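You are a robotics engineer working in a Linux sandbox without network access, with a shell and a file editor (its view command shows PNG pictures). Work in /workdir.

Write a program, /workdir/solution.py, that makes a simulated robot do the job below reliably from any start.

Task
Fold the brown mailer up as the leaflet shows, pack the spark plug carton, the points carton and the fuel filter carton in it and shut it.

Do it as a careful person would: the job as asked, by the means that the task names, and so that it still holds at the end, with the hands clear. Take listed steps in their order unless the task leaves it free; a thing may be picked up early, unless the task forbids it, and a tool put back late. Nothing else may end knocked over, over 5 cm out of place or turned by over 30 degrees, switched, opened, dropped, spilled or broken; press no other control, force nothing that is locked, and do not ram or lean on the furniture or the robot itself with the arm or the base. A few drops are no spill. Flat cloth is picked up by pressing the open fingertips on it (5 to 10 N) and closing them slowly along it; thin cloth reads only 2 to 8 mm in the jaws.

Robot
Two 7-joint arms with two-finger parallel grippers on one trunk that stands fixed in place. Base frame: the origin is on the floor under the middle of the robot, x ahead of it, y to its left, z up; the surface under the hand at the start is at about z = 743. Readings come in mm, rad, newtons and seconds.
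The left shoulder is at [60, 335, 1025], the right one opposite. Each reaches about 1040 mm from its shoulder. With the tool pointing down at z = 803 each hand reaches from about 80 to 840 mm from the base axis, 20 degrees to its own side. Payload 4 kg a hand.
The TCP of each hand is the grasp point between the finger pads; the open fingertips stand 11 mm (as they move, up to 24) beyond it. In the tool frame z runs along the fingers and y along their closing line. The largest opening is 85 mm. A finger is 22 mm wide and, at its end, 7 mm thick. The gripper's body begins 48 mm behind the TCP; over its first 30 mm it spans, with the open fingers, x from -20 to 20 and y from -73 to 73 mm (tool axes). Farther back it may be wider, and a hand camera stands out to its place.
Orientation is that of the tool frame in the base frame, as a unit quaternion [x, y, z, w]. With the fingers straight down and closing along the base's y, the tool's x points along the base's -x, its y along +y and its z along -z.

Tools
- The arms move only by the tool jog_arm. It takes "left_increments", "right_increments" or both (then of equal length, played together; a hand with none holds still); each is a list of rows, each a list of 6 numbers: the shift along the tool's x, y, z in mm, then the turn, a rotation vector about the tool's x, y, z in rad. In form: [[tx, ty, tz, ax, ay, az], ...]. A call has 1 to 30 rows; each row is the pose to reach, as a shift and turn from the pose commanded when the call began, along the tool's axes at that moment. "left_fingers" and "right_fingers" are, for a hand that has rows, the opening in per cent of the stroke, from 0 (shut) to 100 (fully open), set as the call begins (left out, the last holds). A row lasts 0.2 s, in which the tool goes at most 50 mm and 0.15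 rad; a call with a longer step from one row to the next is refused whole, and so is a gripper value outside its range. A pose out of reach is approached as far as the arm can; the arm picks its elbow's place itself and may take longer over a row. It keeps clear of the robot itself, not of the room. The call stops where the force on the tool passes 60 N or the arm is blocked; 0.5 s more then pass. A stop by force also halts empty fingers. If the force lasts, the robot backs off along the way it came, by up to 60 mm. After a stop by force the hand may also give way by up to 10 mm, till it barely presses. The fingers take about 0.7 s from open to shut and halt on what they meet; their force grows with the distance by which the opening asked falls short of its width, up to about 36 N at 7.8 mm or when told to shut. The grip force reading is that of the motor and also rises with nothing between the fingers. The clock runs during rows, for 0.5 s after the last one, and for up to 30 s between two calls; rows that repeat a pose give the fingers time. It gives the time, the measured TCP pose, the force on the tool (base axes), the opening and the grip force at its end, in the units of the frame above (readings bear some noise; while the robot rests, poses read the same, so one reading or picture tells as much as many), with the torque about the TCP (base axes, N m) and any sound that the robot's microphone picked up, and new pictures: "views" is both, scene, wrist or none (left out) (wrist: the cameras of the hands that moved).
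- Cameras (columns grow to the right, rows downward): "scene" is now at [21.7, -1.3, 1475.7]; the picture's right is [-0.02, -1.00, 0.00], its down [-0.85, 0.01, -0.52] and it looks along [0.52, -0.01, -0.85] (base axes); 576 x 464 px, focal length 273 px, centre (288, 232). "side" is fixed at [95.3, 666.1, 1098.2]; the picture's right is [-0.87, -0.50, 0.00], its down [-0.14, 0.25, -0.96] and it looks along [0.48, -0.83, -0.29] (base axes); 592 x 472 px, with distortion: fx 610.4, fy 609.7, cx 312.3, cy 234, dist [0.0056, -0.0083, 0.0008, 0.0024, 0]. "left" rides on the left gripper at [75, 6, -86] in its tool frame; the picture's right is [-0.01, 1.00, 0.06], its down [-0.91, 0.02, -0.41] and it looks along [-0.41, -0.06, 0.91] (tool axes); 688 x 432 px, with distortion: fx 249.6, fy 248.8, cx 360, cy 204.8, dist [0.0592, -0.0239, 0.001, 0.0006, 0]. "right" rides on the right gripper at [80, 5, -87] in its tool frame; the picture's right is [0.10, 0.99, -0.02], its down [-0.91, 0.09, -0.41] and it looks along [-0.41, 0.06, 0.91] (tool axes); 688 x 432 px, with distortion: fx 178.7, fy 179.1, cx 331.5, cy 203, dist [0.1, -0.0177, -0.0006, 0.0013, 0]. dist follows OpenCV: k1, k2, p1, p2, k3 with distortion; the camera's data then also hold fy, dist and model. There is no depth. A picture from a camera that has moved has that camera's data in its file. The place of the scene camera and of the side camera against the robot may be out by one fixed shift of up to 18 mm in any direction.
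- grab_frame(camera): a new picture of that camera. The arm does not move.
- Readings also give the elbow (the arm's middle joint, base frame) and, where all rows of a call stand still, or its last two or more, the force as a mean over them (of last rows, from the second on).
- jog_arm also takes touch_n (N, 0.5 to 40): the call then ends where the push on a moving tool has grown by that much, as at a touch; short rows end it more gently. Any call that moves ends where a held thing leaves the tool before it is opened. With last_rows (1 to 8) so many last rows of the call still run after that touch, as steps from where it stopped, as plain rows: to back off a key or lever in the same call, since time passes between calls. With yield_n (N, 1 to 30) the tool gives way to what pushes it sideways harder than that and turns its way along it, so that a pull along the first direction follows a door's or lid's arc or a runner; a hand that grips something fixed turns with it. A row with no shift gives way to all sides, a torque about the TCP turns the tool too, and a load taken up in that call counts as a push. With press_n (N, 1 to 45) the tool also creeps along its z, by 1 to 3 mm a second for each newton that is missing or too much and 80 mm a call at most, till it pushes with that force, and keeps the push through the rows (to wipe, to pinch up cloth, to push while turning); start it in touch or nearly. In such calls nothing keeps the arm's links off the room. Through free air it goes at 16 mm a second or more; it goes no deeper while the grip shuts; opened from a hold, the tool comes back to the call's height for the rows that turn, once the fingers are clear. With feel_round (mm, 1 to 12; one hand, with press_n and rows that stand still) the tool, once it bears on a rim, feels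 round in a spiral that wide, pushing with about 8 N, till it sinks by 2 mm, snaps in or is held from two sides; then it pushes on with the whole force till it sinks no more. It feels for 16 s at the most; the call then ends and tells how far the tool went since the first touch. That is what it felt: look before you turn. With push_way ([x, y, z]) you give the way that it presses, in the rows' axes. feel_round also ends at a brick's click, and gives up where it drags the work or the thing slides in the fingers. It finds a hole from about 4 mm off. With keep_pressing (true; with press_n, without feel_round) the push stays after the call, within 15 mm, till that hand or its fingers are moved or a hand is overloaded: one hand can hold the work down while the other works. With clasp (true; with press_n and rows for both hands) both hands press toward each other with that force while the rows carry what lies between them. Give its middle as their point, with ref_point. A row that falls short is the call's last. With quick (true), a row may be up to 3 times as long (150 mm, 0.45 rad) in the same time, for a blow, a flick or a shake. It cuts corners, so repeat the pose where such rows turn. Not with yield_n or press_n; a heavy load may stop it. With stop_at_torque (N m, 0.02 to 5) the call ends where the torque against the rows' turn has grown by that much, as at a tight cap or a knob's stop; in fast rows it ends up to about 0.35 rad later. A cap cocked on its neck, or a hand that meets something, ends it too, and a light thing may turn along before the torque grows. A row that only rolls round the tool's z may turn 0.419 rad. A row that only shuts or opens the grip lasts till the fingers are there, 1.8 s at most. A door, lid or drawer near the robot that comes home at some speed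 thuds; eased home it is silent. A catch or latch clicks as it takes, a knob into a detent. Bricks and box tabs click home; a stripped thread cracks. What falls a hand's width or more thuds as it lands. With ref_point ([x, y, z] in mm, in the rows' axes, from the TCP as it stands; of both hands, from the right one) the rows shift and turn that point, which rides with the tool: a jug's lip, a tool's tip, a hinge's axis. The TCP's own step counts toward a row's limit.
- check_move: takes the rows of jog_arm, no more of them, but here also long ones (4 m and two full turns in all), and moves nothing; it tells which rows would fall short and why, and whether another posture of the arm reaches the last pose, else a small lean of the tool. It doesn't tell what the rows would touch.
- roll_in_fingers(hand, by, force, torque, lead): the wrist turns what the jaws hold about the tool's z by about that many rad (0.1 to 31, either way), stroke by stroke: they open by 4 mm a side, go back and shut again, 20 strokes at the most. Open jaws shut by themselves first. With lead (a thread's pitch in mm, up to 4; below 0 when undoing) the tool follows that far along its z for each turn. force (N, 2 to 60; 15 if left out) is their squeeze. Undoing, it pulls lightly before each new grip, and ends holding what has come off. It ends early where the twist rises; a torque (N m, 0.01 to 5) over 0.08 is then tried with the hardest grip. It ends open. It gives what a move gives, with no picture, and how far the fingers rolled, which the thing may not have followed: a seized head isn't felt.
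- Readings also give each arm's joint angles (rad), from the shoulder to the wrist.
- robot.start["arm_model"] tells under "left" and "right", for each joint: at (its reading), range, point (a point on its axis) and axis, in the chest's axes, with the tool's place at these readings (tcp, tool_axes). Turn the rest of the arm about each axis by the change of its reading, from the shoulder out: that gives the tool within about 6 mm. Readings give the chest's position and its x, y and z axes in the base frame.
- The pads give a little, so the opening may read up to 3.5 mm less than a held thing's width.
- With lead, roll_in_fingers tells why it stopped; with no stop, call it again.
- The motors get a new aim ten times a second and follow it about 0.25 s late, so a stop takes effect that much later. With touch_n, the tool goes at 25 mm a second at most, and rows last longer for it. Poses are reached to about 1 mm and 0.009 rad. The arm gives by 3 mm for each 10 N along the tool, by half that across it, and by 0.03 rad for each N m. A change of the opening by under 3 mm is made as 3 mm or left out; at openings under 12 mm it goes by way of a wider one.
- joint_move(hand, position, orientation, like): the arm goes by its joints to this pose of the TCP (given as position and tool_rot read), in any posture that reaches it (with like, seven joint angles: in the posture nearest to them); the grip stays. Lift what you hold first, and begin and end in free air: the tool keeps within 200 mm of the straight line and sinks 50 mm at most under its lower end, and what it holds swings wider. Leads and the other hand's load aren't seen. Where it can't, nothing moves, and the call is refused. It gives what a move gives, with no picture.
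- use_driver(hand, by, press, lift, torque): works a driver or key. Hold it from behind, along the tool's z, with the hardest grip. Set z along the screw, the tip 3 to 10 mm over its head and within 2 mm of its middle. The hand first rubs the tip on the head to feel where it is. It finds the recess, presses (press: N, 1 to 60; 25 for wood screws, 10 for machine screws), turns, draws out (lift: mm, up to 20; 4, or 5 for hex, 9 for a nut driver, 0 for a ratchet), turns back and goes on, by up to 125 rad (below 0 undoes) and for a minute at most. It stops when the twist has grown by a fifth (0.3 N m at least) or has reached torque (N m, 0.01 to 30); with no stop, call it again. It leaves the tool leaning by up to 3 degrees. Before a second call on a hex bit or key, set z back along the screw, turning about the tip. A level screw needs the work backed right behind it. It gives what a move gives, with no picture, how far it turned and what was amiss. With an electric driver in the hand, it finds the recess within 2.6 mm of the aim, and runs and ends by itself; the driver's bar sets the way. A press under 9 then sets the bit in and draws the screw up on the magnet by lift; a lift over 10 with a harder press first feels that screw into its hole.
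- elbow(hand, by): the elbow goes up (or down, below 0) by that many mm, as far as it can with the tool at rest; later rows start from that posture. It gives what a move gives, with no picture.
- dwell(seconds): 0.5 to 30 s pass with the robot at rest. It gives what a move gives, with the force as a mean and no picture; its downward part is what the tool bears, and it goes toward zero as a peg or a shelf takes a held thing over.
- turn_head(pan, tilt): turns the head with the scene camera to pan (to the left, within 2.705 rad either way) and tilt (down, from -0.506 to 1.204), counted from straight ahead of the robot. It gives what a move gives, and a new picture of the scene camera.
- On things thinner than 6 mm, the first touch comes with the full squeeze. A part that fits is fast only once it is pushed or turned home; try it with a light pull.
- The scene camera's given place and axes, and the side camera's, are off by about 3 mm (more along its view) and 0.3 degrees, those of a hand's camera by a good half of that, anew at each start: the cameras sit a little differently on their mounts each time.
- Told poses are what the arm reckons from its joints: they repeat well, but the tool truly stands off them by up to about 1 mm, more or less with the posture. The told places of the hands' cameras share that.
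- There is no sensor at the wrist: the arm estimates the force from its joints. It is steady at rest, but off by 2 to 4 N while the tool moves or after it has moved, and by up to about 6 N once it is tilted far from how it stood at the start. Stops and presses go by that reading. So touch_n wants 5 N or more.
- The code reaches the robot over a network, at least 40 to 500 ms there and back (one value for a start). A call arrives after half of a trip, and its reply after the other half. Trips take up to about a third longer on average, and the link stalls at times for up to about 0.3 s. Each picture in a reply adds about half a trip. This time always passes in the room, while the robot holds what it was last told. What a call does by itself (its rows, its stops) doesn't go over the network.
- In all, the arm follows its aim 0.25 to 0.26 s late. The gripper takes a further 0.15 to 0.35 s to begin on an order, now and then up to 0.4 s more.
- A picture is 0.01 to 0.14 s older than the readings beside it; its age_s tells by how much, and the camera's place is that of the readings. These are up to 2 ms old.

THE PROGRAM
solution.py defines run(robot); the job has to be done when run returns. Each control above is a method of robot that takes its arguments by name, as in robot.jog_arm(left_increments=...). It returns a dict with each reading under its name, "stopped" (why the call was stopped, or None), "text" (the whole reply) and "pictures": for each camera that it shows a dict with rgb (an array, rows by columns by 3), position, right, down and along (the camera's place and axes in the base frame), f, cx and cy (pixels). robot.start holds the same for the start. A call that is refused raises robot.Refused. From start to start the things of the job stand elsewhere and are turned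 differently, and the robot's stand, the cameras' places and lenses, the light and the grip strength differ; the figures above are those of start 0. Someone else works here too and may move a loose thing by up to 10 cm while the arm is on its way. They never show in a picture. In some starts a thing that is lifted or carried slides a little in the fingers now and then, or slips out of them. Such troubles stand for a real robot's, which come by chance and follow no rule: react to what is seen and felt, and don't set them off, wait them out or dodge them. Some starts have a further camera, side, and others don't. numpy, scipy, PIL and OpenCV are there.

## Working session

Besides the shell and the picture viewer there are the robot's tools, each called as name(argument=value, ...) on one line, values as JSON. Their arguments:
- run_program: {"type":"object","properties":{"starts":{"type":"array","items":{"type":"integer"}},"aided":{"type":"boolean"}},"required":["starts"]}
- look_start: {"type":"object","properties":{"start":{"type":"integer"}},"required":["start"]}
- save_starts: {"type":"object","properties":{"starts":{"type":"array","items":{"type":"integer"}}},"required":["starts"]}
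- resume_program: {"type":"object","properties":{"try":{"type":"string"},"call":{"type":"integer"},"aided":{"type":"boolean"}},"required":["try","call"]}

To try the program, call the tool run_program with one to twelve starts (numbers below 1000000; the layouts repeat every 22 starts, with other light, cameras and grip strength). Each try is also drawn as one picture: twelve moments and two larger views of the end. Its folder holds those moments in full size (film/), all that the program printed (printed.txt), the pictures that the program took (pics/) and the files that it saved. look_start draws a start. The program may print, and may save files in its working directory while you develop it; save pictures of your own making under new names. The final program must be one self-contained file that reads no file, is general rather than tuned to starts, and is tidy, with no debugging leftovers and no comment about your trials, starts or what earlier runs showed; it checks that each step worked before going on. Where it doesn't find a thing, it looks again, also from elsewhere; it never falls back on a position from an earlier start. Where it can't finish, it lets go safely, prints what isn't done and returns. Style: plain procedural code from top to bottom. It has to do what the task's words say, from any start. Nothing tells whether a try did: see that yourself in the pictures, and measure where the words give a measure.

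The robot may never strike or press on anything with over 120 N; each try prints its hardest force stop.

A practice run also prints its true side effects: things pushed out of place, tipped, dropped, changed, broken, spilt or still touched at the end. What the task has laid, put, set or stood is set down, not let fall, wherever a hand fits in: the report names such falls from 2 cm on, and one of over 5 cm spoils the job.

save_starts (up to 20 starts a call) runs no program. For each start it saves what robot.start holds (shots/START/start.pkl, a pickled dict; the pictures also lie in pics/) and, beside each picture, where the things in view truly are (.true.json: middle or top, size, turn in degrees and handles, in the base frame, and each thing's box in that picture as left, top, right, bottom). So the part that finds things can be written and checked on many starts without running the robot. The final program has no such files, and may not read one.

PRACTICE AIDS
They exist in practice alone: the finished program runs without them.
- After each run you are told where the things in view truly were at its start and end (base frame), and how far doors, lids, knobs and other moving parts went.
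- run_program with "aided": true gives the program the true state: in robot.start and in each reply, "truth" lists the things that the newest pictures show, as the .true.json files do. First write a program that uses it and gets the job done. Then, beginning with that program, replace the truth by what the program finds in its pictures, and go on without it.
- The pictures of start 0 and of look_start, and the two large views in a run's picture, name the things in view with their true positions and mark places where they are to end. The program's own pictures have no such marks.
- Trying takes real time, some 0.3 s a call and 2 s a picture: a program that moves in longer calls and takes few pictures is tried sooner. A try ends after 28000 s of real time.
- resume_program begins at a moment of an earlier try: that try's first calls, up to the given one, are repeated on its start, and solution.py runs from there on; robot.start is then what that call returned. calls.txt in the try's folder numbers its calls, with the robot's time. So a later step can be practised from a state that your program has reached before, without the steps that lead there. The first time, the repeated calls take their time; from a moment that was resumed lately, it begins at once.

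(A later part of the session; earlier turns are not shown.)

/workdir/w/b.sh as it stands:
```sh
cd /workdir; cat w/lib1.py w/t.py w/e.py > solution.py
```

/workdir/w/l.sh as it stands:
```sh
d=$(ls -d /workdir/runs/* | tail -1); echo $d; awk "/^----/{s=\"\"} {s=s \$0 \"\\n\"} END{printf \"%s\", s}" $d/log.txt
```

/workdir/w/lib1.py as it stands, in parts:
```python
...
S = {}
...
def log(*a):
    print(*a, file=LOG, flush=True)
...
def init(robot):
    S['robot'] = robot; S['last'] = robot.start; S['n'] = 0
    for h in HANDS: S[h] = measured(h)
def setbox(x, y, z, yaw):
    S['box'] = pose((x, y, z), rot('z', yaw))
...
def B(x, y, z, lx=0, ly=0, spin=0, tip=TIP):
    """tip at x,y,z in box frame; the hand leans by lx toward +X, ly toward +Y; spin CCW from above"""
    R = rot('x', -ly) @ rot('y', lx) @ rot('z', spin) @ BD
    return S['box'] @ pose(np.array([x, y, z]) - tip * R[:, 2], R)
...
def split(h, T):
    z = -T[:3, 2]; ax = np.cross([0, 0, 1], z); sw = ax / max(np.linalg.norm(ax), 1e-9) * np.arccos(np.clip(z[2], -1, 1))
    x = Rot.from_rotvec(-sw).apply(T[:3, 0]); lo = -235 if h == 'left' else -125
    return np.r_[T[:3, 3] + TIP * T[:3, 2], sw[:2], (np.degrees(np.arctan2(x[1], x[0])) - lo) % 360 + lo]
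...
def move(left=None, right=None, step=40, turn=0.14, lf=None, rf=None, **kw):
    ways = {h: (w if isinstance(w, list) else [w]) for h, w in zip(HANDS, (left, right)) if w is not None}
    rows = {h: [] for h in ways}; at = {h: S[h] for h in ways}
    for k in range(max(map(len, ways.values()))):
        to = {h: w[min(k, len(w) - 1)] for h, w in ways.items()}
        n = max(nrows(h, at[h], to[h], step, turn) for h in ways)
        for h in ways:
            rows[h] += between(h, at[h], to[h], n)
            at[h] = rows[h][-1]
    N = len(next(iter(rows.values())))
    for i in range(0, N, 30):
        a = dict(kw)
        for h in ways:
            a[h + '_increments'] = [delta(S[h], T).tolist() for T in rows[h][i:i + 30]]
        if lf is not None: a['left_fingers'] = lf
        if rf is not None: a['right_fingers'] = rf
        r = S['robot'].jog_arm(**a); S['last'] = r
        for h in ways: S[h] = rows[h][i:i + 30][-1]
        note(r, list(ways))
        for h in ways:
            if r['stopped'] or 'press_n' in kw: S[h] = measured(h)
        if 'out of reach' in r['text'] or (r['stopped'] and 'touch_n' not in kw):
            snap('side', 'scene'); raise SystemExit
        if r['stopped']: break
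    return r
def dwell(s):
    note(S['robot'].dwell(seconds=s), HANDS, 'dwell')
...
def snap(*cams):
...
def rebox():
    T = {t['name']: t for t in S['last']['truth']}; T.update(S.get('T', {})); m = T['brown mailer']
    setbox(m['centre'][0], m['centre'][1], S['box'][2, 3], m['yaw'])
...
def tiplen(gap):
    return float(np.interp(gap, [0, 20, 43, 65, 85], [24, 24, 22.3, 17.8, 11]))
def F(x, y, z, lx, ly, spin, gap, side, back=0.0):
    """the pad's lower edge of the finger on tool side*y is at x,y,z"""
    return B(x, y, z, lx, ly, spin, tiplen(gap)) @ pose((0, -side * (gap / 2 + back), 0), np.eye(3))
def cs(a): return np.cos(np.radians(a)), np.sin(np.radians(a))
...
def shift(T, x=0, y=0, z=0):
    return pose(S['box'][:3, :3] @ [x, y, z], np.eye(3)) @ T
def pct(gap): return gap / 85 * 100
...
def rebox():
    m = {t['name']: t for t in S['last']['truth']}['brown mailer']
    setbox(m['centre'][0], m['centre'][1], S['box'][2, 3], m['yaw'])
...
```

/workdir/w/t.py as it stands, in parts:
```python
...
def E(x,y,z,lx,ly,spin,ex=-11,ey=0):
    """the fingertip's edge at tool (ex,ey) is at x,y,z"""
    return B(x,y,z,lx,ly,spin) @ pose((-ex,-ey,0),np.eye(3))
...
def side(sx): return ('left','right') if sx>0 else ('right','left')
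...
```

```bash
cd /workdir && sh w/l.sh
```

```text
/workdir/runs/036_start4
1  l(163,-0,62) F(1.6,-0.8,0.2) g48  [535,31,737 y92 t0] back=81 front=85 Lbe=92 Lfe=91 Rbe=91 Rfe=92 Rinner=35 Router=51 Rtop=39
2  l(121,-1,80) F(1.2,-2.3,0.6) g48  [535,31,737 y92 t0] Router=65 Rtop=41
3  l(101,-1,78) F(-0.4,-1.9,0.6) g48  [535,31,737 y92 t0] Rinner=39 Router=72 Rtop=46
4  l(90,-1,67) F(-0.4,-0.7,1.3) g48  [535,31,737 y92 t0] Rinner=44 Router=78 Rtop=52
5  l(84,-0,55) F(-0.7,-0.5,0.6) g48  [535,31,737 y92 t0] Rinner=49 Router=82 Rtop=58
6  l(79,-1,44) F(-0.9,-2.2,0.7) g48  [535,31,737 y92 t0] Rinner=53 Router=87 Rtop=64
    7 left [535,31,737 y92 t0] 
8  l(83,-1,42) F(-0.5,-2.3,1.4) g38  [535,31,737 y92 t0] Rbe=89 Rinner=61 Rtop=65
9  l(87,-0,41) F(-0.1,-2.6,1.5) g28  [535,31,737 y92 t0] Rinner=67 Rtop=71
10  l(91,-0,38) F(-0.5,-1.7,-0.3) g20 stopped in row 2 (left hand): the held thing left the tool; the commanded pose is now the measured one [534,32,737 y92 t0] Rfe=90 Rinner=82 Router=88 Rtop=74
    12 side scene [535,32,737 y92 t0] 
```

```bash
cd /workdir && python - <<'P'
s=open('w/lib1.py').read()
s=s.replace("""        if 'out of reach' in r['text'] or""","""        if r['stopped'] and 'left the tool' in r['text']:
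            k = i + int(r['text'].split('stopped in row ')[1].split()[0]) - 1
            return move(step=step, turn=turn, **{h: rows[h][k:] for h in ways}, **kw)
        if 'out of reach' in r['text'] or""")
open('w/lib1.py','w').write(s)
P
cat > w/e.py <<'E'
def run(robot):
    init(robot); setbox(0,0,736,0); rebox()
    sx=1; h,o=side(sx); k='lf'
    C=lambda z,g: B(sx*min(100.5-g/2,94.8),0,z,0,0,0,tiplen(g))
    for z,g in ((37,20),(27,15),(22,10),(22,4)):
        move(**{h:C(z,g),k:pct(g)},step=3)
    dwell(1)
    snap('left','right')
    move(**{h:S[h],k:pct(22)}); move(**{h:shift(S[h],z=60)}); snap('side','left','right')
E
sh w/b.sh
```

```text
(no output)
```

resume_program(try="036_start4", call=128, aided=true)

```text
start 4: the program ran to its end; ended at 258 s after 12 calls; force stops 0; side effects: spares box is still touched; picture: runs/037_start4/film.png
truly, at the start (base frame, mm): brown mailer middle [565.0, 68.0, 737.0], turned 99.0 degrees; spark plug carton middle [593.0, -357.0, 748.0], turned 99.0 degrees; brown mailer inside top [561.0, 67.0, 739.0], turned 99.0 degrees; points carton middle [671.0, 442.0, 748.0], turned 66.0 degrees; fuel filter carton middle [680.0, -217.0, 748.0], turned -134.0 degrees; brown mailer right wall top middle [540.0, 225.0, 737.0], turned to 0.0 degrees (shut 90.0, open 0.0); brown mailer right inner wall middle [535.0, 257.0, 737.0], turned to 0.0 degrees (shut 90.0, open 0.0); brown mailer right back ear middle [463.0, 173.0, 737.0], turned to 0.0 degrees (shut 90.0, open 0.0); brown mailer right outer wall middle [545.0, 193.0, 737.0], turned to -0.0 degrees (shut 90.0, open 0.0); brown mailer left inner wall middle [595.0, -122.0, 737.0], turned to 0.0 degrees (shut 90.0, open 0.0);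 brown mailer right lid wing middle [380.0, 148.0, 737.0], turned to 0.0 degrees (shut 90.0, open 0.0); brown mailer right front ear middle [629.0, 199.0, 737.0], turned to -0.0 degrees (shut 90.0, open 0.0); brown mailer left wall top middle [590.0, -90.0, 737.0], turned to 0.0 degrees (shut 90.0, open 0.0); brown mailer back wall middle [480.0, 54.0, 737.0], turned to -0.0 degrees (shut 90.0, open 0.0); brown mailer left outer wall middle [585.0, -58.0, 737.0], turned to -0.0 degrees (shut 90.0, open 0.0); brown mailer lid middle [397.0, 41.0, 737.0], turned to -0.0 degrees (shut 90.0, open 0.0)
truly, at the end (base frame, mm): brown mailer middle [535.0, 34.0, 737.0], turned 92.0 degrees; spark plug carton middle [593.0, -357.0, 748.0], turned 99.0 degrees; brown mailer inside top [531.0, 34.0, 739.0], turned 92.0 degrees; points carton middle [671.0, 442.0, 748.0], turned 66.0 degrees; fuel filter carton middle [680.0, -217.0, 748.0], turned -134.0 degrees; brown mailer right inner wall middle [531.0, 142.0, 802.0], turned to 61.4 degrees (shut 90.0, open 0.0); brown mailer left front ear middle [572.0, -59.0, 767.0], turned to 91.3 degrees (shut 90.0, open 0.0); brown mailer left back ear middle [502.0, -61.0, 768.0], turned to 91.4 degrees (shut 90.0, open 0.0); brown mailer right wall top middle [530.0, 168.0, 786.0], turned to 41.6 degrees (shut 90.0, open 0.0); brown mailer front wall middle [594.0, 36.0, 766.0], turned to 84.9 degrees (shut 90.0, open 0.0); brown mailer back wall middle [474.0, 32.0, 766.0], turned to 82.5 degrees (shut 90.0, open 0.0); brown mailer right back ear middle [496.0, 128.0, 768.0], turned to 88.6 degrees (shut 90.0, open 0.0); brown mailer right front ear middle [565.0, 130.0, 767.0], turned to 89.4 degrees (shut 90.0, open 0.0);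 brown mailer right outer wall middle [530.0, 151.0, 760.0], turned to 51.4 degrees (shut 90.0, open 0.0); brown mailer left outer wall middle [539.0, -93.0, 738.0], turned to 0.8 degrees (shut 90.0, open 0.0); brown mailer right lid wing middle [426.0, 139.0, 833.0], turned to 0.0 degrees (shut 90.0, open 0.0)
truly, parts that move: brown mailer right wall top turns from 90 (shut) to 0 (open) degrees: 0 at the start, 0 to 74.8 on the way, 41.6 at the end; brown mailer right inner wall turns from 90 (shut) to 0 (open) degrees: 0 at the start, 0 to 110.3 on the way, 61.4 at the end; brown mailer right back ear turns from 90 (shut) to 0 (open) degrees: 0 at the start, 0 to 90.6 on the way, 88.6 at the end; brown mailer right outer wall turns from 90 (shut) to 0 (open) degrees: -0 at the start, -0 to 90 on the way, 51.4 at the end; brown mailer left inner wall turns from 90 (shut) to 0 (open) degrees: 0 at the start, 0 to 0 on the way, 0 at the end; brown mailer right lid wing turns from 90 (shut) to 0 (open) degrees: 0 at the start, 0 to 0 on the way, 0 at the end; brown mailer right front ear turns from 90 (shut) to 0 (open) degrees: -0 at the start, -0 to 92.2 on the way, 89.4 at the end; brown mailer left wall top turns from 90 (shut) to 0 (open) degrees: 0 at the start, 0 to 0.1 on the way, 0.1 at the end
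```

```bash
cd /workdir && sh w/l.sh
```

```text
/workdir/runs/037_start4
1  l(90,-1,38) F(0.3,-0.8,2.7) g21  [535,32,737 y92 t0] back=82 front=85 Lbe=92 Lfe=91 Rbe=90 Rfe=90 Rinner=80 Router=89 Rtop=74
2  l(92,-2,28) F(-0.5,-2.0,2.6) g15  [535,32,737 y92 t0] Rinner=95 Rtop=75
3  l(93,-2,27) F(-1.2,-0.5,10.4) g14  [535,32,737 y92 t0] Rinner=99 Rtop=73
4  l(94,-2,27) F(-0.3,-0.1,10.1) g9  [535,32,737 y92 t0] Rinner=110 Router=90 Rtop=70
5 dwell l(94,-2,27) F(0.4,0.2,9.1) g9 r(-32,-1,8) F(-1.0,1.1,3.7) g0  [535,32,737 y92 t0] 
    7 left right [535,32,737 y92 t0] 
8  l(93,-2,27) F(-1.7,-1.4,0.2) g23  [535,33,737 y92 t0] Rinner=101 Router=89 Rtop=64
9  l(94,0,82) F(-0.2,-2.7,-1.2) g22  [535,34,737 y92 t0] Rbe=89 Rinner=61 Router=51 Rtop=42
    12 side left right [535,34,737 y92 t0] 
```

```bash
cd /workdir
cat > w/e.py <<'E'
def run(robot):
    init(robot); setbox(0,0,736,0); rebox()
    sx=1; h,o=side(sx); k='lf'
    L=lambda x,z,lx=0: E(sx*x,0,z,sx*lx,0,90*sx)
    K=lambda x,z,lx=0: E(sx*x,0,z,sx*lx,0,90*sx,11)
    A=lambda a,lx,r=77: L(98.2+r*cs(a)[0],1.5+r*cs(a)[1],lx)
    move(**{h:[L(195,50),L(228,35,20),L(228,18,42)]})
    move(**{h:L(174,17,42)},step=10)
    move(**{h:[A(25,40),A(40,35),A(55,28),A(70,25,79),A(85,25,81)]},step=10)
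    for x,z in ((98,72),(88,70),(82,63),(77,56),(72,49),(66,43)):
        move(**{h:K(x,z,25)},step=4)
    move(**{h:[K(80,75,20),L(110,100),L(140,110)]},step=15)
    L=lambda x,z,lx,g: F(sx*x,0,z,sx*lx,0,0,g,sx,7)
    g=48
    C=lambda z,g: B(sx*min(100.5-g/2,94.8),0,z,0,0,0,tiplen(g))
    move(**{h:[L(150,110,20,g),L(135,75,20,g)],k:pct(g)})
    move(**{h:[L(115,80,15,g),L(90,85,5,g)]},step=10)
    for x,z in ((70,80),(58,70),(52,58),(48,46)):
        move(**{h:L(x,z,0,g)},step=6)
    for z,g in ((41,28),(30,12),(30,4)):
        move(**{h:C(z,g),k:pct(g)},step=3)
    move(**{h:S[h],k:pct(22)}); move(**{h:shift(S[h],z=60)}); snap('side','left','right')
E
sh w/b.sh
```

```text
(no output)
```

resume_program(try="029_start4", call=104, aided=true)

```text
start 4: the program ran to its end; ended at 251 s after 25 calls; force stops 0; side effects: spares box is still touched; picture: runs/038_start4/film.png
truly, at the start (base frame, mm): brown mailer middle [565.0, 68.0, 737.0], turned 99.0 degrees; spark plug carton middle [593.0, -357.0, 748.0], turned 99.0 degrees; brown mailer inside top [561.0, 67.0, 739.0], turned 99.0 degrees; points carton middle [671.0, 442.0, 748.0], turned 66.0 degrees; fuel filter carton middle [680.0, -217.0, 748.0], turned -134.0 degrees; brown mailer right wall top middle [540.0, 225.0, 737.0], turned to 0.0 degrees (shut 90.0, open 0.0); brown mailer right inner wall middle [535.0, 257.0, 737.0], turned to 0.0 degrees (shut 90.0, open 0.0); brown mailer right back ear middle [463.0, 173.0, 737.0], turned to 0.0 degrees (shut 90.0, open 0.0); brown mailer right outer wall middle [545.0, 193.0, 737.0], turned to -0.0 degrees (shut 90.0, open 0.0); brown mailer left inner wall middle [595.0, -122.0, 737.0], turned to 0.0 degrees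 (shut 90.0, open 0.0); brown mailer right lid wing middle [380.0, 148.0, 737.0], turned to 0.0 degrees (shut 90.0, open 0.0); brown mailer right front ear middle [629.0, 199.0, 737.0], turned to -0.0 degrees (shut 90.0, open 0.0); brown mailer left wall top middle [590.0, -90.0, 737.0], turned to 0.0 degrees (shut 90.0, open 0.0); brown mailer back wall middle [480.0, 54.0, 737.0], turned to -0.0 degrees (shut 90.0, open 0.0); brown mailer left outer wall middle [585.0, -58.0, 737.0], turned to -0.0 degrees (shut 90.0, open 0.0); brown mailer lid middle [397.0, 41.0, 737.0], turned to -0.0 degrees (shut 90.0, open 0.0)
truly, at the end (base frame, mm): brown mailer middle [535.0, 35.0, 737.0], turned 92.0 degrees; spark plug carton middle [593.0, -357.0, 748.0], turned 99.0 degrees; brown mailer inside top [531.0, 35.0, 739.0], turned 92.0 degrees; points carton middle [671.0, 442.0, 748.0], turned 66.0 degrees; fuel filter carton middle [680.0, -217.0, 748.0], turned -134.0 degrees; brown mailer right inner wall middle [531.0, 145.0, 804.0], turned to 59.4 degrees (shut 90.0, open 0.0); brown mailer left back ear middle [503.0, -61.0, 768.0], turned to 91.5 degrees (shut 90.0, open 0.0); brown mailer left front ear middle [573.0, -58.0, 767.0], turned to 91.3 degrees (shut 90.0, open 0.0); brown mailer back wall middle [475.0, 32.0, 766.0], turned to 82.3 degrees (shut 90.0, open 0.0); brown mailer front wall middle [594.0, 37.0, 766.0], turned to 85.2 degrees (shut 90.0, open 0.0); brown mailer right wall top middle [530.0, 169.0, 786.0], turned to 38.3 degrees (shut 90.0, open 0.0); brown mailer left outer wall middle [540.0, -93.0, 738.0], turned to 0.7 degrees (shut 90.0, open 0.0); brown mailer right front ear middle [565.0, 131.0, 767.0], turned to 89.4 degrees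 (shut 90.0, open 0.0); brown mailer right back ear middle [496.0, 129.0, 768.0], turned to 88.6 degrees (shut 90.0, open 0.0); brown mailer right outer wall middle [530.0, 151.0, 760.0], turned to 51.3 degrees (shut 90.0, open 0.0); brown mailer right lid wing middle [426.0, 139.0, 833.0], turned to 0.0 degrees (shut 90.0, open 0.0)
truly, parts that move: brown mailer right wall top turns from 90 (shut) to 0 (open) degrees: 0 at the start, 0 to 69.4 on the way, 38.3 at the end; brown mailer right inner wall turns from 90 (shut) to 0 (open) degrees: 0 at the start, 0 to 110.6 on the way, 59.4 at the end; brown mailer right back ear turns from 90 (shut) to 0 (open) degrees: 0 at the start, 0 to 98.3 on the way, 88.6 at the end; brown mailer right outer wall turns from 90 (shut) to 0 (open) degrees: -0 at the start, -0 to 91.4 on the way, 51.3 at the end; brown mailer left inner wall turns from 90 (shut) to 0 (open) degrees: 0 at the start, 0 to 0 on the way, 0 at the end; brown mailer right lid wing turns from 90 (shut) to 0 (open) degrees: 0 at the start, 0 to 0 on the way, 0 at the end; brown mailer right front ear turns from 90 (shut) to 0 (open) degrees: -0 at the start, -0 to 109.6 on the way, 89.4 at the end; brown mailer left wall top turns from 90 (shut) to 0 (open) degrees: 0 at the start, 0 to 0.1 on the way, 0.1 at the end
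```

```bash
cd /workdir && sh w/l.sh
```

```text
/workdir/runs/038_start4
1  l(236,1,11) F(2.1,-0.9,0.8) g0 EL393  [535,31,737 y92 t0] back=81 front=86 Lbe=92 Lfe=91 Lwing=1 lid=-39 Rinner=31
2  l(183,-0,9) F(4.2,-0.8,0.9) g0 EL365  [535,31,737 y92 t0] Rbe=91 Rfe=92 Rinner=41 Router=3 Rtop=4
3  l(115,-0,78) F(2.1,-1.7,0.5) g0  [535,31,737 y92 t0] Router=74 Rtop=6
4  l(89,-1,77) F(3.8,-1.4,-0.3) g0  [535,31,737 y92 t0] Rinner=45 Router=90 Rtop=7
5  l(78,-0,75) F(4.3,-2.3,3.2) g0  [535,31,737 y92 t0] Rbe=92 Rfe=96 Rinner=54 Rtop=11
6  l(72,-1,71) F(4.0,-0.8,6.0) g0  [535,31,737 y92 t0] Rbe=98 Rfe=110 Rinner=58 Router=91 Rtop=33
7  l(65,-0,63) F(1.2,-1.4,3.6) g0  [535,31,737 y92 t0] Rbe=96 Rfe=102 Rtop=52
8  l(60,-0,56) F(1.0,-0.2,2.6) g0  [535,31,737 y92 t0] Rbe=93 Rfe=96 Rinner=60 Rtop=62
9  l(55,-0,49) F(0.2,0.4,2.5) g0  [535,31,737 y92 t0] Rfe=92 Router=90 Rtop=67
10  l(151,0,110) F(0.2,-0.4,0.4) g0  [535,31,737 y92 t0] Rbe=88 Rinner=32 Router=50 Rtop=32
11  l(164,-0,61) F(0.1,-1.2,0.3) g48  [535,31,737 y92 t0] 
12  l(121,-0,80) F(1.8,-2.4,-0.8) g48  [535,31,737 y92 t0] Rinner=33 Router=71 Rtop=35
13  l(100,-1,77) F(0.2,-0.5,0.7) g48  [535,31,737 y92 t0] Rinner=37 Router=80 Rtop=40
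14  l(89,-0,68) F(-0.3,-0.7,2.4) g48  [535,31,737 y92 t0] Rinner=41 Router=86 Rtop=46
15  l(83,0,55) F(0.1,-2.8,0.7) g48  [535,31,737 y92 t0] Rbe=90 Rinner=48 Router=90 Rtop=54
16  l(78,-0,44) F(-0.9,-1.6,0.3) g48  [535,31,737 y92 t0] Rinner=55 Rtop=59
17  l(87,-0,41) F(0.2,-1.9,2.6) g27  [535,31,737 y92 t0] Rinner=70 Router=89 Rtop=68
18  l(94,0,32) F(1.8,-1.7,0.5) g13 stopped in row 5 (left hand): the held thing left the tool; the commanded pose is now the measured one [535,31,737 y92 t0] Rfe=89 Rinner=104
19  l(94,-1,31) F(1.6,-2.0,3.2) g13  [535,32,737 y92 t0] 
20  l(95,-1,31) F(2.8,-1.6,2.0) g9  [535,32,737 y92 t0] Rinner=111 Router=90 Rtop=69
21  l(94,-1,30) F(-0.0,-2.3,1.5) g23  [535,32,737 y92 t0] back=82 Rinner=99 Router=89 Rtop=63
22  l(95,-1,90) F(0.3,-0.3,0.0) g20  [535,35,737 y92 t0] Rbe=89 Rinner=59 Router=51 Rtop=38
    25 side left right [535,35,737 y92 t0] 
```

```bash
cd /workdir && cat > w/e.py <<'E'
def run(robot):
    init(robot); setbox(0,0,736,0); rebox()
    sx=1; h,o=side(sx); k='lf'
    C=lambda z,g: B(sx*min(100.5-g/2,94.8),0,z,0,0,0,tiplen(g))
    for z,g in ((24,13),(19,13),(14,13),(9,13),(5,13),(5,4)):
        move(**{h:C(z,g),k:pct(g)},step=3)
    snap('side','right')
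    move(**{h:C(28,4)},step=5)
    move(**{h:S[h],k:pct(22)}); move(**{h:shift(S[h],z=60)}); snap('side','left','right')
E
sh w/b.sh
```

```text
(no output)
```

resume_program(try="038_start4", call=123, aided=true)

```text
start 4: the program ran to its end; ended at 258 s after 14 calls; force stops 0; side effects: spares box is still touched; picture: runs/039_start4/film.png
truly, at the start (base frame, mm): brown mailer middle [565.0, 68.0, 737.0], turned 99.0 degrees; spark plug carton middle [593.0, -357.0, 748.0], turned 99.0 degrees; brown mailer inside top [561.0, 67.0, 739.0], turned 99.0 degrees; points carton middle [671.0, 442.0, 748.0], turned 66.0 degrees; fuel filter carton middle [680.0, -217.0, 748.0], turned -134.0 degrees; brown mailer right wall top middle [540.0, 225.0, 737.0], turned to 0.0 degrees (shut 90.0, open 0.0); brown mailer right inner wall middle [535.0, 257.0, 737.0], turned to 0.0 degrees (shut 90.0, open 0.0); brown mailer right back ear middle [463.0, 173.0, 737.0], turned to 0.0 degrees (shut 90.0, open 0.0); brown mailer right outer wall middle [545.0, 193.0, 737.0], turned to -0.0 degrees (shut 90.0, open 0.0); brown mailer left inner wall middle [595.0, -122.0, 737.0], turned to 0.0 degrees (shut 90.0, open 0.0); brown mailer right lid wing middle [380.0, 148.0, 737.0], turned to 0.0 degrees (shut 90.0, open 0.0); brown mailer right front ear middle [629.0, 199.0, 737.0], turned to -0.0 degrees (shut 90.0, open 0.0); brown mailer left wall top middle [590.0, -90.0, 737.0], turned to 0.0 degrees (shut 90.0, open 0.0); brown mailer back wall middle [480.0, 54.0, 737.0], turned to -0.0 degrees (shut 90.0, open 0.0); brown mailer left outer wall middle [585.0, -58.0, 737.0], turned to -0.0 degrees (shut 90.0, open 0.0); brown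 mailer lid middle [397.0, 41.0, 737.0], turned to -0.0 degrees (shut 90.0, open 0.0)
truly, at the end (base frame, mm): brown mailer middle [535.0, 36.0, 737.0], turned 92.0 degrees; spark plug carton middle [593.0, -357.0, 748.0], turned 99.0 degrees; brown mailer inside top [531.0, 36.0, 739.0], turned 92.0 degrees; points carton middle [671.0, 442.0, 748.0], turned 66.0 degrees; fuel filter carton middle [680.0, -217.0, 748.0], turned -134.0 degrees; brown mailer right inner wall middle [530.0, 144.0, 800.0], turned to 68.0 degrees (shut 90.0, open 0.0); brown mailer left back ear middle [504.0, -60.0, 768.0], turned to 91.4 degrees (shut 90.0, open 0.0); brown mailer left front ear middle [573.0, -57.0, 767.0], turned to 91.2 degrees (shut 90.0, open 0.0); brown mailer right wall top middle [529.0, 170.0, 786.0], turned to 38.1 degrees (shut 90.0, open 0.0); brown mailer back wall middle [475.0, 33.0, 766.0], turned to 82.2 degrees (shut 90.0, open 0.0); brown mailer front wall middle [594.0, 39.0, 766.0], turned to 85.2 degrees (shut 90.0, open 0.0); brown mailer left outer wall middle [541.0, -91.0, 738.0], turned to 0.8 degrees (shut 90.0, open 0.0); brown mailer right front ear middle [565.0, 132.0, 767.0], turned to 89.5 degrees (shut 90.0, open 0.0); brown mailer right back ear middle [495.0, 130.0, 768.0], turned to 89.0 degrees (shut 90.0, open 0.0); brown mailer right outer wall middle [530.0, 152.0, 760.0], turned to 51.4 degrees (shut 90.0, open 0.0); brown mailer right lid wing middle [425.0, 140.0, 833.0], turned to 0.0 degrees (shut 90.0, open 0.0)
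truly, parts that move: brown mailer right wall top turns from 90 (shut) to 0 (open) degrees: 0 at the start, 0 to 69.2 on the way, 38.1 at the end; brown mailer right inner wall turns from 90 (shut) to 0 (open) degrees: 0 at the start, 0 to 116.5 on the way, 68 at the end; brown mailer right back ear turns from 90 (shut) to 0 (open) degrees: 0 at the start, 0 to 98.3 on the way, 89 at the end; brown mailer right outer wall turns from 90 (shut) to 0 (open) degrees: -0 at the start, -0 to 91.4 on the way, 51.4 at the end; brown mailer left inner wall turns from 90 (shut) to 0 (open) degrees: 0 at the start, 0 to 0 on the way, 0 at the end; brown mailer right lid wing turns from 90 (shut) to 0 (open) degrees: 0 at the start, 0 to 0 on the way, 0 at the end; brown mailer right front ear turns from 90 (shut) to 0 (open) degrees: -0 at the start, -0 to 109.6 on the way, 89.5 at the end; brown mailer left wall top turns from 90 (shut) to 0 (open) degrees: 0 at the start, 0 to 0.1 on the way, 0.1 at the end
```

```bash
cd /workdir && sh w/l.sh
```

```text
/workdir/runs/039_start4
1  l(94,-1,24) F(0.1,-3.4,2.0) g12  [535,33,737 y92 t0] back=82 front=85 Lbe=92 Lfe=91 Rbe=90 Rfe=90 Rinner=107 Router=90 Rtop=68
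2  l(95,0,18) F(-0.1,-1.6,2.0) g12  [535,33,737 y92 t0] Rinner=108
3  l(95,-0,13) F(0.2,-2.5,1.7) g12  [535,33,737 y92 t0] Rinner=110 Rtop=67
4  l(95,-1,9) F(-0.2,-2.0,1.9) g12  [535,33,737 y92 t0] Rinner=110
5  l(94,-1,4) F(-0.9,-3.2,2.0) g12  [535,33,737 y92 t0] Rinner=111 Rtop=65
6  l(96,-0,4) F(0.7,-2.7,0.3) g9  [535,34,737 y92 t0] Rinner=114
    8 side right [535,34,737 y92 t0] 
9  l(96,0,24) F(-2.8,-2.5,-8.8) g12  [535,36,747 y92 t6] Louter=6 Rinner=116 Rtop=63
10  l(97,-1,24) F(-0.5,-2.6,-1.5) g22  [535,37,737 y93 t0] Louter=1 Rinner=108 Rtop=57
11  l(95,-0,87) F(-0.7,-1.5,-0.4) g22  [535,36,737 y92 t0] Rinner=68 Router=51 Rtop=38
    14 side left right [535,36,737 y92 t0] 
```

```bash
cd /workdir && cat > w/e.py <<'E'
def run(robot):
    init(robot); setbox(0,0,736,0); rebox()
    sx=1; h,o=side(sx); k='lf'
    L=lambda x,z,lx=0: E(sx*x,0,z,sx*lx,0,90*sx)
    K=lambda x,z,lx=0: E(sx*x,0,z,sx*lx,0,90*sx,11)
    for x,z in ((98,72),(89,70),(86,61),(85,53),(85.5,46),(86,40)):
        move(**{h:K(x,z,25)},step=4)
    dwell(2)
    move(**{h:[K(86,70,20),L(110,100),L(140,110)]},step=15)
    L=lambda x,z,lx,g: F(sx*x,0,z,sx*lx,0,0,g,sx,7)
    g=48
    C=lambda z,g: B(sx*min(100.5-g/2,94.8),0,z,0,0,0,tiplen(g))
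    move(**{h:[L(150,110,20,g),L(135,75,20,g)],k:pct(g)})
    move(**{h:[L(115,80,15,g),L(90,85,5,g)]},step=10)
    for x,z in ((70,80),(58,70),(52,58),(48,46)):
        move(**{h:L(x,z,0,g)},step=6)
    for z,g in ((41,28),(30,14),(30,4)):
        move(**{h:C(z,g),k:pct(g)},step=3)
    move(**{h:S[h],k:pct(22)}); move(**{h:shift(S[h],z=60)}); snap('side','left','right')
E
sh w/b.sh
```

```text
(no output)
```

resume_program(try="038_start4", call=107, aided=true)

```text
start 4: the program ran to its end; ended at 258 s after 23 calls; force stops 0; side effects: spares box is still touched; picture: runs/040_start4/film.png
truly, at the start (base frame, mm): brown mailer middle [565.0, 68.0, 737.0], turned 99.0 degrees; spark plug carton middle [593.0, -357.0, 748.0], turned 99.0 degrees; brown mailer inside top [561.0, 67.0, 739.0], turned 99.0 degrees; points carton middle [671.0, 442.0, 748.0], turned 66.0 degrees; fuel filter carton middle [680.0, -217.0, 748.0], turned -134.0 degrees; brown mailer right wall top middle [540.0, 225.0, 737.0], turned to 0.0 degrees (shut 90.0, open 0.0); brown mailer right inner wall middle [535.0, 257.0, 737.0], turned to 0.0 degrees (shut 90.0, open 0.0); brown mailer right back ear middle [463.0, 173.0, 737.0], turned to 0.0 degrees (shut 90.0, open 0.0); brown mailer right outer wall middle [545.0, 193.0, 737.0], turned to -0.0 degrees (shut 90.0, open 0.0); brown mailer left inner wall middle [595.0, -122.0, 737.0], turned to 0.0 degrees (shut 90.0, open 0.0); brown mailer right lid wing middle [380.0, 148.0, 737.0], turned to 0.0 degrees (shut 90.0, open 0.0); brown mailer right front ear middle [629.0, 199.0, 737.0], turned to -0.0 degrees (shut 90.0, open 0.0); brown mailer left wall top middle [590.0, -90.0, 737.0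], turned to 0.0 degrees (shut 90.0, open 0.0); brown mailer back wall middle [480.0, 54.0, 737.0], turned to -0.0 degrees (shut 90.0, open 0.0); brown mailer left outer wall middle [585.0, -58.0, 737.0], turned to -0.0 degrees (shut 90.0, open 0.0); brown mailer lid middle [397.0, 41.0, 737.0], turned to -0.0 degrees (shut 90.0, open 0.0)
truly, at the end (base frame, mm): brown mailer middle [535.0, 32.0, 737.0], turned 92.0 degrees; spark plug carton middle [593.0, -357.0, 748.0], turned 99.0 degrees; brown mailer inside top [531.0, 31.0, 739.0], turned 92.0 degrees; points carton middle [671.0, 442.0, 748.0], turned 66.0 degrees; fuel filter carton middle [680.0, -217.0, 748.0], turned -134.0 degrees; brown mailer right inner wall middle [531.0, 141.0, 805.0], turned to 40.5 degrees (shut 90.0, open 0.0); brown mailer left back ear middle [506.0, -64.0, 765.0], turned to 91.5 degrees (shut 90.0, open 0.0); brown mailer left front ear middle [571.0, -62.0, 767.0], turned to 91.4 degrees (shut 90.0, open 0.0); brown mailer back wall middle [478.0, 30.0, 766.0], turned to 89.5 degrees (shut 90.0, open 0.0); brown mailer front wall middle [593.0, 33.0, 766.0], turned to 86.0 degrees (shut 90.0, open 0.0); brown mailer right wall top middle [531.0, 165.0, 786.0], turned to 53.7 degrees (shut 90.0, open 0.0); brown mailer left outer wall middle [539.0, -96.0, 737.0], turned to 0.0 degrees (shut 90.0, open 0.0); brown mailer right front ear middle [565.0, 128.0, 767.0], turned to 88.5 degrees (shut 90.0, open 0.0); brown mailer right back ear middle [500.0, 126.0, 765.0], turned to 89.2 degrees (shut 90.0, open 0.0); brown mailer right outer wall middle [531.0, 148.0, 760.0], turned to 51.1 degrees (shut 90.0, open 0.0); brown mailer right lid wing middle [439.0, 137.0, 839.0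], turned to 0.0 degrees (shut 90.0, open 0.0)
truly, parts that move: brown mailer right wall top turns from 90 (shut) to 0 (open) degrees: 0 at the start, 0 to 97.9 on the way, 53.7 at the end; brown mailer right inner wall turns from 90 (shut) to 0 (open) degrees: 0 at the start, 0 to 74.6 on the way, 40.5 at the end; brown mailer right back ear turns from 90 (shut) to 0 (open) degrees: 0 at the start, 0 to 97.5 on the way, 89.2 at the end; brown mailer right outer wall turns from 90 (shut) to 0 (open) degrees: -0 at the start, -0 to 90.7 on the way, 51.1 at the end; brown mailer left inner wall turns from 90 (shut) to 0 (open) degrees: 0 at the start, 0 to 0 on the way, 0 at the end; brown mailer right lid wing turns from 90 (shut) to 0 (open) degrees: 0 at the start, 0 to 0 on the way, 0 at the end; brown mailer right front ear turns from 90 (shut) to 0 (open) degrees: -0 at the start, -0 to 94.7 on the way, 88.5 at the end; brown mailer left wall top turns from 90 (shut) to 0 (open) degrees: 0 at the start, 0 to 0.1 on the way, 0.1 at the end
```

```bash
cd /workdir && sh w/l.sh
```

```text
/workdir/runs/040_start4
1  l(88,-0,77) F(3.0,-1.7,0.5) g0  [535,31,737 y92 t0] back=81 front=86 Lbe=92 Lfe=91 Rbe=91 Rfe=92 Rinner=45 Router=90 Rtop=7
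2  l(79,-0,76) F(2.2,-2.7,2.5) g0  [535,31,737 y92 t0] Rinner=54 Rtop=10
3  l(75,-0,70) F(2.0,0.6,8.9) g0  [535,31,737 y92 t0] Rfe=93 Rinner=64 Rtop=31
4  l(73,-1,62) F(-0.0,-0.9,6.7) g0  [535,31,737 y92 t0] Rfe=92 Rinner=62 Router=89 Rtop=64
5  l(73,-1,54) F(-0.9,-1.0,4.3) g0  [535,31,737 y92 t0] back=83 Rbe=89 Rfe=91 Rinner=66 Router=88 Rtop=81
6  l(73,-0,48) F(-2.0,-1.2,3.7) g0  [535,31,737 y92 t0] Rinner=75
7 dwell l(73,-0,48) F(-2.0,-1.2,3.5) g0 r(-31,-0,8) F(-6.3,-0.4,34.6) g0  [535,31,737 y92 t0] 
8  l(151,0,110) F(-0.3,-1.7,-0.2) g0  [535,31,737 y92 t0] Rbe=88 Rinner=40 Router=50 Rtop=45
9  l(164,-1,62) F(1.6,-1.7,0.2) g48  [535,31,737 y92 t0] 
10  l(121,-1,79) F(0.5,-1.5,0.5) g48  [535,31,737 y92 t0] Router=56 Rtop=47
11  l(101,-1,78) F(0.1,-1.0,0.3) g48  [535,31,737 y92 t0] Rinner=44 Router=63 Rtop=51
12  l(89,-0,67) F(-0.1,-0.8,0.1) g48  [535,31,737 y92 t0] Rinner=48 Router=67 Rtop=56
13  l(84,-1,59) F(2.2,-0.4,6.3) g49  [535,31,737 y92 t0] Rbe=88 Rinner=45 Router=69 Rtop=67
14  l(80,-1,47) F(4.0,-0.2,6.1) g53  [535,31,737 y92 t0] back=90 Rbe=98 Rfe=94 Rinner=32 Router=91 Rtop=79
15  l(89,-1,45) F(4.0,0.4,7.9) g36  [535,31,737 y92 t0] Rfe=95 Rinner=52 Rtop=85
16  l(91,-1,37) F(-1.7,-1.1,9.9) g32  [535,31,737 y92 t0] Rbe=91 Rfe=90 Rinner=61 Rtop=98
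17  l(91,-1,37) F(-3.3,-1.3,10.1) g32  [535,31,737 y92 t0] 
18  l(89,-2,40) F(-1.3,-2.0,2.4) g30  [535,31,737 y92 t0] Rbe=89 Rfe=89 Rinner=59 Router=89 Rtop=92
19  l(96,-0,87) F(0.6,-1.5,0.1) g22 stopped in row 2 (left hand): the held thing left the tool; the commanded pose is now the measured one [534,31,737 y92 t0] Rinner=40 Router=51 Rtop=54
20  l(95,-1,91) F(-0.1,-2.1,0.0) g22  [535,32,737 y92 t0] 
    23 side left right [535,32,737 y92 t0] 
```

```bash
cd /workdir && cat > w/e.py <<'E'
def run(robot):
    init(robot); setbox(0,0,736,0); rebox()
    sx=1; h,o=side(sx); k='lf'
    g=46
    O=lambda a,lx,r=50,g=g: F(sx*(98.2+r*cs(a)[0]+2*cs(a)[1]),0,1.5+r*cs(a)[1]-2*cs(a)[0],sx*lx,0,0,g,-sx)
    C=lambda z,g: B(sx*min(100.5-g/2,94.8),0,z,0,0,0,tiplen(g))
    move(**{h:[shift(O(32,42),z=45),O(32,42)],k:pct(g)})
    for a,lx in ((50,42),(65,38),(80,27),(89,17)):
        move(**{h:O(a,lx)},step=8)
    for z,g in ((44,46),(41,28),(30,14),(30,4)):
        move(**{h:C(z,g),k:pct(g)},step=4)
    move(**{h:S[h],k:pct(22)}); move(**{h:shift(S[h],z=60)}); snap('side','left','right')
E
sh w/b.sh
```

```text
(no output)
```

resume_program(try="040_start4", call=115, aided=true)

```text
start 4: the program ran to its end; ended at 254 s after 15 calls; force stops 0; side effects: spares box is still touched; picture: runs/041_start4/film.png
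truly, at the start (base frame, mm): brown mailer middle [565.0, 68.0, 737.0], turned 99.0 degrees; spark plug carton middle [593.0, -357.0, 748.0], turned 99.0 degrees; brown mailer inside top [561.0, 67.0, 739.0], turned 99.0 degrees; points carton middle [671.0, 442.0, 748.0], turned 66.0 degrees; fuel filter carton middle [680.0, -217.0, 748.0], turned -134.0 degrees; brown mailer right wall top middle [540.0, 225.0, 737.0], turned to 0.0 degrees (shut 90.0, open 0.0); brown mailer right inner wall middle [535.0, 257.0, 737.0], turned to 0.0 degrees (shut 90.0, open 0.0); brown mailer right back ear middle [463.0, 173.0, 737.0], turned to 0.0 degrees (shut 90.0, open 0.0); brown mailer right outer wall middle [545.0, 193.0, 737.0], turned to -0.0 degrees (shut 90.0, open 0.0); brown mailer left inner wall middle [595.0, -122.0, 737.0], turned to 0.0 degrees (shut 90.0, open 0.0); brown mailer right lid wing middle [380.0, 148.0, 737.0], turned to 0.0 degrees (shut 90.0, open 0.0); brown mailer right front ear middle [629.0, 199.0, 737.0], turned to -0.0 degrees (shut 90.0, open 0.0); brown mailer left wall top middle [590.0, -90.0, 737.0], turned to 0.0 degrees (shut 90.0, open 0.0); brown mailer back wall middle [480.0, 54.0, 737.0], turned to -0.0 degrees (shut 90.0, open 0.0); brown mailer left outer wall middle [585.0, -58.0, 737.0], turned to -0.0 degrees (shut 90.0, open 0.0); brown mailer lid middle [397.0, 41.0, 737.0], turned to -0.0 degrees (shut 90.0, open 0.0)
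truly, at the end (base frame, mm): brown mailer middle [535.0, 35.0, 737.0], turned 92.0 degrees; spark plug carton middle [593.0, -357.0, 748.0], turned 99.0 degrees; brown mailer inside top [531.0, 35.0, 739.0], turned 92.0 degrees; points carton middle [671.0, 442.0, 748.0], turned 66.0 degrees; fuel filter carton middle [680.0, -217.0, 748.0], turned -134.0 degrees; brown mailer right inner wall middle [531.0, 146.0, 804.0], turned to 52.0 degrees (shut 90.0, open 0.0); brown mailer left back ear middle [504.0, -60.0, 768.0], turned to 91.4 degrees (shut 90.0, open 0.0); brown mailer left front ear middle [572.0, -58.0, 767.0], turned to 91.3 degrees (shut 90.0, open 0.0); brown mailer back wall middle [475.0, 33.0, 766.0], turned to 83.0 degrees (shut 90.0, open 0.0); brown mailer front wall middle [594.0, 38.0, 766.0], turned to 85.9 degrees (shut 90.0, open 0.0); brown mailer right wall top middle [530.0, 170.0, 786.0], turned to 45.3 degrees (shut 90.0, open 0.0); brown mailer left outer wall middle [540.0, -92.0, 738.0], turned to 0.9 degrees (shut 90.0, open 0.0); brown mailer right back ear middle [496.0, 129.0, 768.0], turned to 88.7 degrees (shut 90.0, open 0.0); brown mailer right front ear middle [565.0, 132.0, 767.0], turned to 89.4 degrees (shut 90.0, open 0.0); brown mailer right outer wall middle [531.0, 152.0, 760.0], turned to 50.5 degrees (shut 90.0, open 0.0); brown mailer right lid wing middle [427.0, 140.0, 833.0], turned to 0.0 degrees (shut 90.0, open 0.0)
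truly, parts that move: brown mailer right wall top turns from 90 (shut) to 0 (open) degrees: 0 at the start, 0 to 81.8 on the way, 45.3 at the end; brown mailer right inner wall turns from 90 (shut) to 0 (open) degrees: 0 at the start, 0 to 97.3 on the way, 52 at the end; brown mailer right back ear turns from 90 (shut) to 0 (open) degrees: 0 at the start, 0 to 91.5 on the way, 88.7 at the end; brown mailer right outer wall turns from 90 (shut) to 0 (open) degrees: -0 at the start, -0 to 90.6 on the way, 50.5 at the end; brown mailer left inner wall turns from 90 (shut) to 0 (open) degrees: 0 at the start, 0 to 0 on the way, 0 at the end; brown mailer right lid wing turns from 90 (shut) to 0 (open) degrees: 0 at the start, 0 to 0 on the way, 0 at the end; brown mailer right front ear turns from 90 (shut) to 0 (open) degrees: -0 at the start, -0 to 93.3 on the way, 89.4 at the end; brown mailer left wall top turns from 90 (shut) to 0 (open) degrees: 0 at the start, 0 to 0.1 on the way, 0.1 at the end
```

```bash
cd /workdir && sh w/l.sh
```

```text
/workdir/runs/041_start4
1  l(123,-0,41) F(1.7,-1.3,2.4) g46 EL401  [535,31,737 y92 t0] back=83 front=86 Lbe=92 Lfe=91 Rbe=88 Rfe=90 Rinner=56 Router=39 Rtop=64
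2  l(113,-0,52) F(1.7,0.6,0.1) g46 EL392  [535,31,737 y92 t0] Rinner=48 Router=53 Rtop=55
3  l(102,-1,59) F(1.7,-0.1,1.3) g46 EL366  [535,31,737 y92 t0] Rinner=44 Router=63 Rtop=50
4  l(88,-1,59) F(1.2,-1.1,-1.0) g46  [535,31,737 y92 t0] Rinner=43 Router=77 Rtop=49
5  l(79,-0,57) F(1.5,-2.1,0.9) g47  [535,31,737 y92 t0] Rbe=89 Router=87
6  l(78,0,42) F(1.5,-2.7,1.9) g47  [535,31,737 y92 t0] Rinner=54 Router=88 Rtop=64
7  l(86,-0,41) F(0.0,-1.8,1.5) g28  [535,31,737 y92 t0] Rbe=90 Rinner=64 Router=89 Rtop=74
8  l(93,1,30) F(0.8,-0.5,0.5) g16 stopped in row 4 (left hand): the held thing left the tool; the commanded pose is now the measured one [535,32,737 y92 t0] Rbe=89 Rinner=89 Rtop=79
9  l(92,-0,30) F(1.0,-0.5,-0.5) g16  [535,32,737 y92 t0] 
10  l(93,-0,30) F(-0.2,0.1,-0.4) g14  [536,32,737 y92 t0] Rinner=97 Rtop=74
11  l(93,-1,31) F(-0.6,-0.0,0.1) g22  [536,32,737 y92 t0] Rinner=89 Rtop=73
12  l(94,-0,90) F(0.3,-0.9,-0.3) g22  [535,35,737 y92 t0] Rinner=52 Router=50 Rtop=45
    15 side left right [535,35,737 y92 t0] 
```

```bash
cd /workdir && cat > w/e.py <<'E'
def run(robot):
    init(robot); setbox(0,0,736,0); rebox()
    sx=1; h,o=side(sx); k='lf'
    C=lambda z,g: B(sx*min(100.5-g/2,94.8),0,z,0,0,0,tiplen(g))
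    dwell(2); log(S['last']['left_grasp_force'])
    move(**{h:C(30,0),k:0}); dwell(2); log(S['last']['left_grasp_force'])
    for z in (24,18,12,6):
        move(**{h:C(z,0)},step=3)
    snap('right')
    move(**{h:S[h],k:pct(22)}); move(**{h:shift(S[h],z=70)}); snap('side','left','right')
E
sh w/b.sh
```

```text
(no output)
```

resume_program(try="041_start4", call=125, aided=true)

```text
start 4: the program ran to its end; ended at 266 s after 13 calls; force stops 0; side effects: spares box is still touched; picture: runs/042_start4/film.png
truly, at the start (base frame, mm): brown mailer middle [565.0, 68.0, 737.0], turned 99.0 degrees; spark plug carton middle [593.0, -357.0, 748.0], turned 99.0 degrees; brown mailer inside top [561.0, 67.0, 739.0], turned 99.0 degrees; points carton middle [671.0, 442.0, 748.0], turned 66.0 degrees; fuel filter carton middle [680.0, -217.0, 748.0], turned -134.0 degrees; brown mailer right wall top middle [540.0, 225.0, 737.0], turned to 0.0 degrees (shut 90.0, open 0.0); brown mailer right inner wall middle [535.0, 257.0, 737.0], turned to 0.0 degrees (shut 90.0, open 0.0); brown mailer right back ear middle [463.0, 173.0, 737.0], turned to 0.0 degrees (shut 90.0, open 0.0); brown mailer right outer wall middle [545.0, 193.0, 737.0], turned to -0.0 degrees (shut 90.0, open 0.0); brown mailer left inner wall middle [595.0, -122.0, 737.0], turned to 0.0 degrees (shut 90.0, open 0.0); brown mailer right lid wing middle [380.0, 148.0, 737.0], turned to 0.0 degrees (shut 90.0, open 0.0); brown mailer right front ear middle [629.0, 199.0, 737.0], turned to -0.0 degrees (shut 90.0, open 0.0); brown mailer left wall top middle [590.0, -90.0, 737.0], turned to 0.0 degrees (shut 90.0, open 0.0); brown mailer back wall middle [480.0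, 54.0, 737.0], turned to -0.0 degrees (shut 90.0, open 0.0); brown mailer left outer wall middle [585.0, -58.0, 737.0], turned to -0.0 degrees (shut 90.0, open 0.0); brown mailer lid middle [397.0, 41.0, 737.0], turned to -0.0 degrees (shut 90.0, open 0.0)
truly, at the end (base frame, mm): brown mailer middle [537.0, 33.0, 737.0], turned 91.0 degrees; spark plug carton middle [593.0, -357.0, 748.0], turned 99.0 degrees; brown mailer inside top [533.0, 33.0, 739.0], turned 91.0 degrees; points carton middle [671.0, 442.0, 748.0], turned 66.0 degrees; fuel filter carton middle [680.0, -217.0, 748.0], turned -134.0 degrees; brown mailer right wall top middle [534.0, 128.0, 796.0], turned to 78.8 degrees (shut 90.0, open 0.0); brown mailer left back ear middle [506.0, -62.0, 766.0], turned to 91.5 degrees (shut 90.0, open 0.0); brown mailer left front ear middle [572.0, -61.0, 766.0], turned to 91.4 degrees (shut 90.0, open 0.0); brown mailer right inner wall middle [534.0, 124.0, 768.0], turned to 100.3 degrees (shut 90.0, open 0.0); brown mailer right outer wall middle [534.0, 131.0, 767.0], turned to 89.6 degrees (shut 90.0, open 0.0); brown mailer back wall middle [479.0, 31.0, 766.0], turned to 87.6 degrees (shut 90.0, open 0.0); brown mailer front wall middle [594.0, 34.0, 766.0], turned to 87.8 degrees (shut 90.0, open 0.0); brown mailer right front ear middle [567.0, 129.0, 766.0], turned to 89.5 degrees (shut 90.0, open 0.0); brown mailer left outer wall middle [540.0, -95.0, 737.0], turned to 0.2 degrees (shut 90.0, open 0.0); brown mailer right lid wing middle [438.0, 139.0, 837.0], turned to 0.0 degrees (shut 90.0, open 0.0); brown mailer left wall top middle [541.0, -127.0, 738.0], turned to 0.1 degrees (shut 90.0, open 0.0)
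truly, parts that move: brown mailer right wall top turns from 90 (shut) to 0 (open) degrees: 0 at the start, 0 to 80.2 on the way, 78.8 at the end; brown mailer right inner wall turns from 90 (shut) to 0 (open) degrees: 0 at the start, 0 to 110.3 on the way, 100.3 at the end; brown mailer right back ear turns from 90 (shut) to 0 (open) degrees: 0 at the start, 0 to 90.3 on the way, 89.5 at the end; brown mailer right outer wall turns from 90 (shut) to 0 (open) degrees: -0 at the start, -0 to 90.4 on the way, 89.6 at the end; brown mailer left inner wall turns from 90 (shut) to 0 (open) degrees: 0 at the start, 0 to 0 on the way, 0 at the end; brown mailer right lid wing turns from 90 (shut) to 0 (open) degrees: 0 at the start, 0 to 0 on the way, 0 at the end; brown mailer right front ear turns from 90 (shut) to 0 (open) degrees: -0 at the start, -0 to 89.5 on the way, 89.5 at the end; brown mailer left wall top turns from 90 (shut) to 0 (open) degrees: 0 at the start, 0 to 0.1 on the way, 0.1 at the end
```

```bash
cd /workdir && sh w/l.sh
```

```text
/workdir/runs/042_start4
1 dwell l(93,1,30) F(0.0,0.1,-0.4) g14 r(-32,-0,8) F(-0.6,0.3,4.2) g0  [536,32,737 y92 t0] back=83 front=86 Lbe=92 Lfe=91 Rbe=89 Rinner=100 Router=90 Rtop=73
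17.2
2  l(95,0,30) F(-0.5,-1.0,-0.8) g10  [536,33,737 y92 t0] Rinner=110 Rtop=70
3 dwell l(95,-0,30) F(-0.2,-0.3,-0.3) g9 r(-32,0,8) F(0.1,-0.3,4.1) g0  [536,33,737 y92 t0] 
21.4
4  l(95,-0,30) F(1.1,2.1,9.9) g10  [536,33,737 y92 t0] 
5  l(95,-0,30) F(2.6,5.4,20.9) g10  [536,33,737 y92 t0] Router=90
6  l(95,-0,29) F(2.8,7.8,30.1) g10 heard: click, click [536,33,737 y92 t0] Rinner=101 Rtop=80
7  l(95,-2,24) F(3.3,7.2,32.2) g10  [536,33,737 y92 t0] back=86 front=87
    8 right [536,33,737 y92 t0] 
9  l(95,-3,24) F(0.6,-0.9,-0.3) g22  [537,33,737 y91 t0] back=88
10  l(95,-0,76) F(-1.3,-2.8,-0.3) g22  [537,33,737 y91 t0] 
    13 side left right [537,33,737 y91 t0] Rfe=90
```

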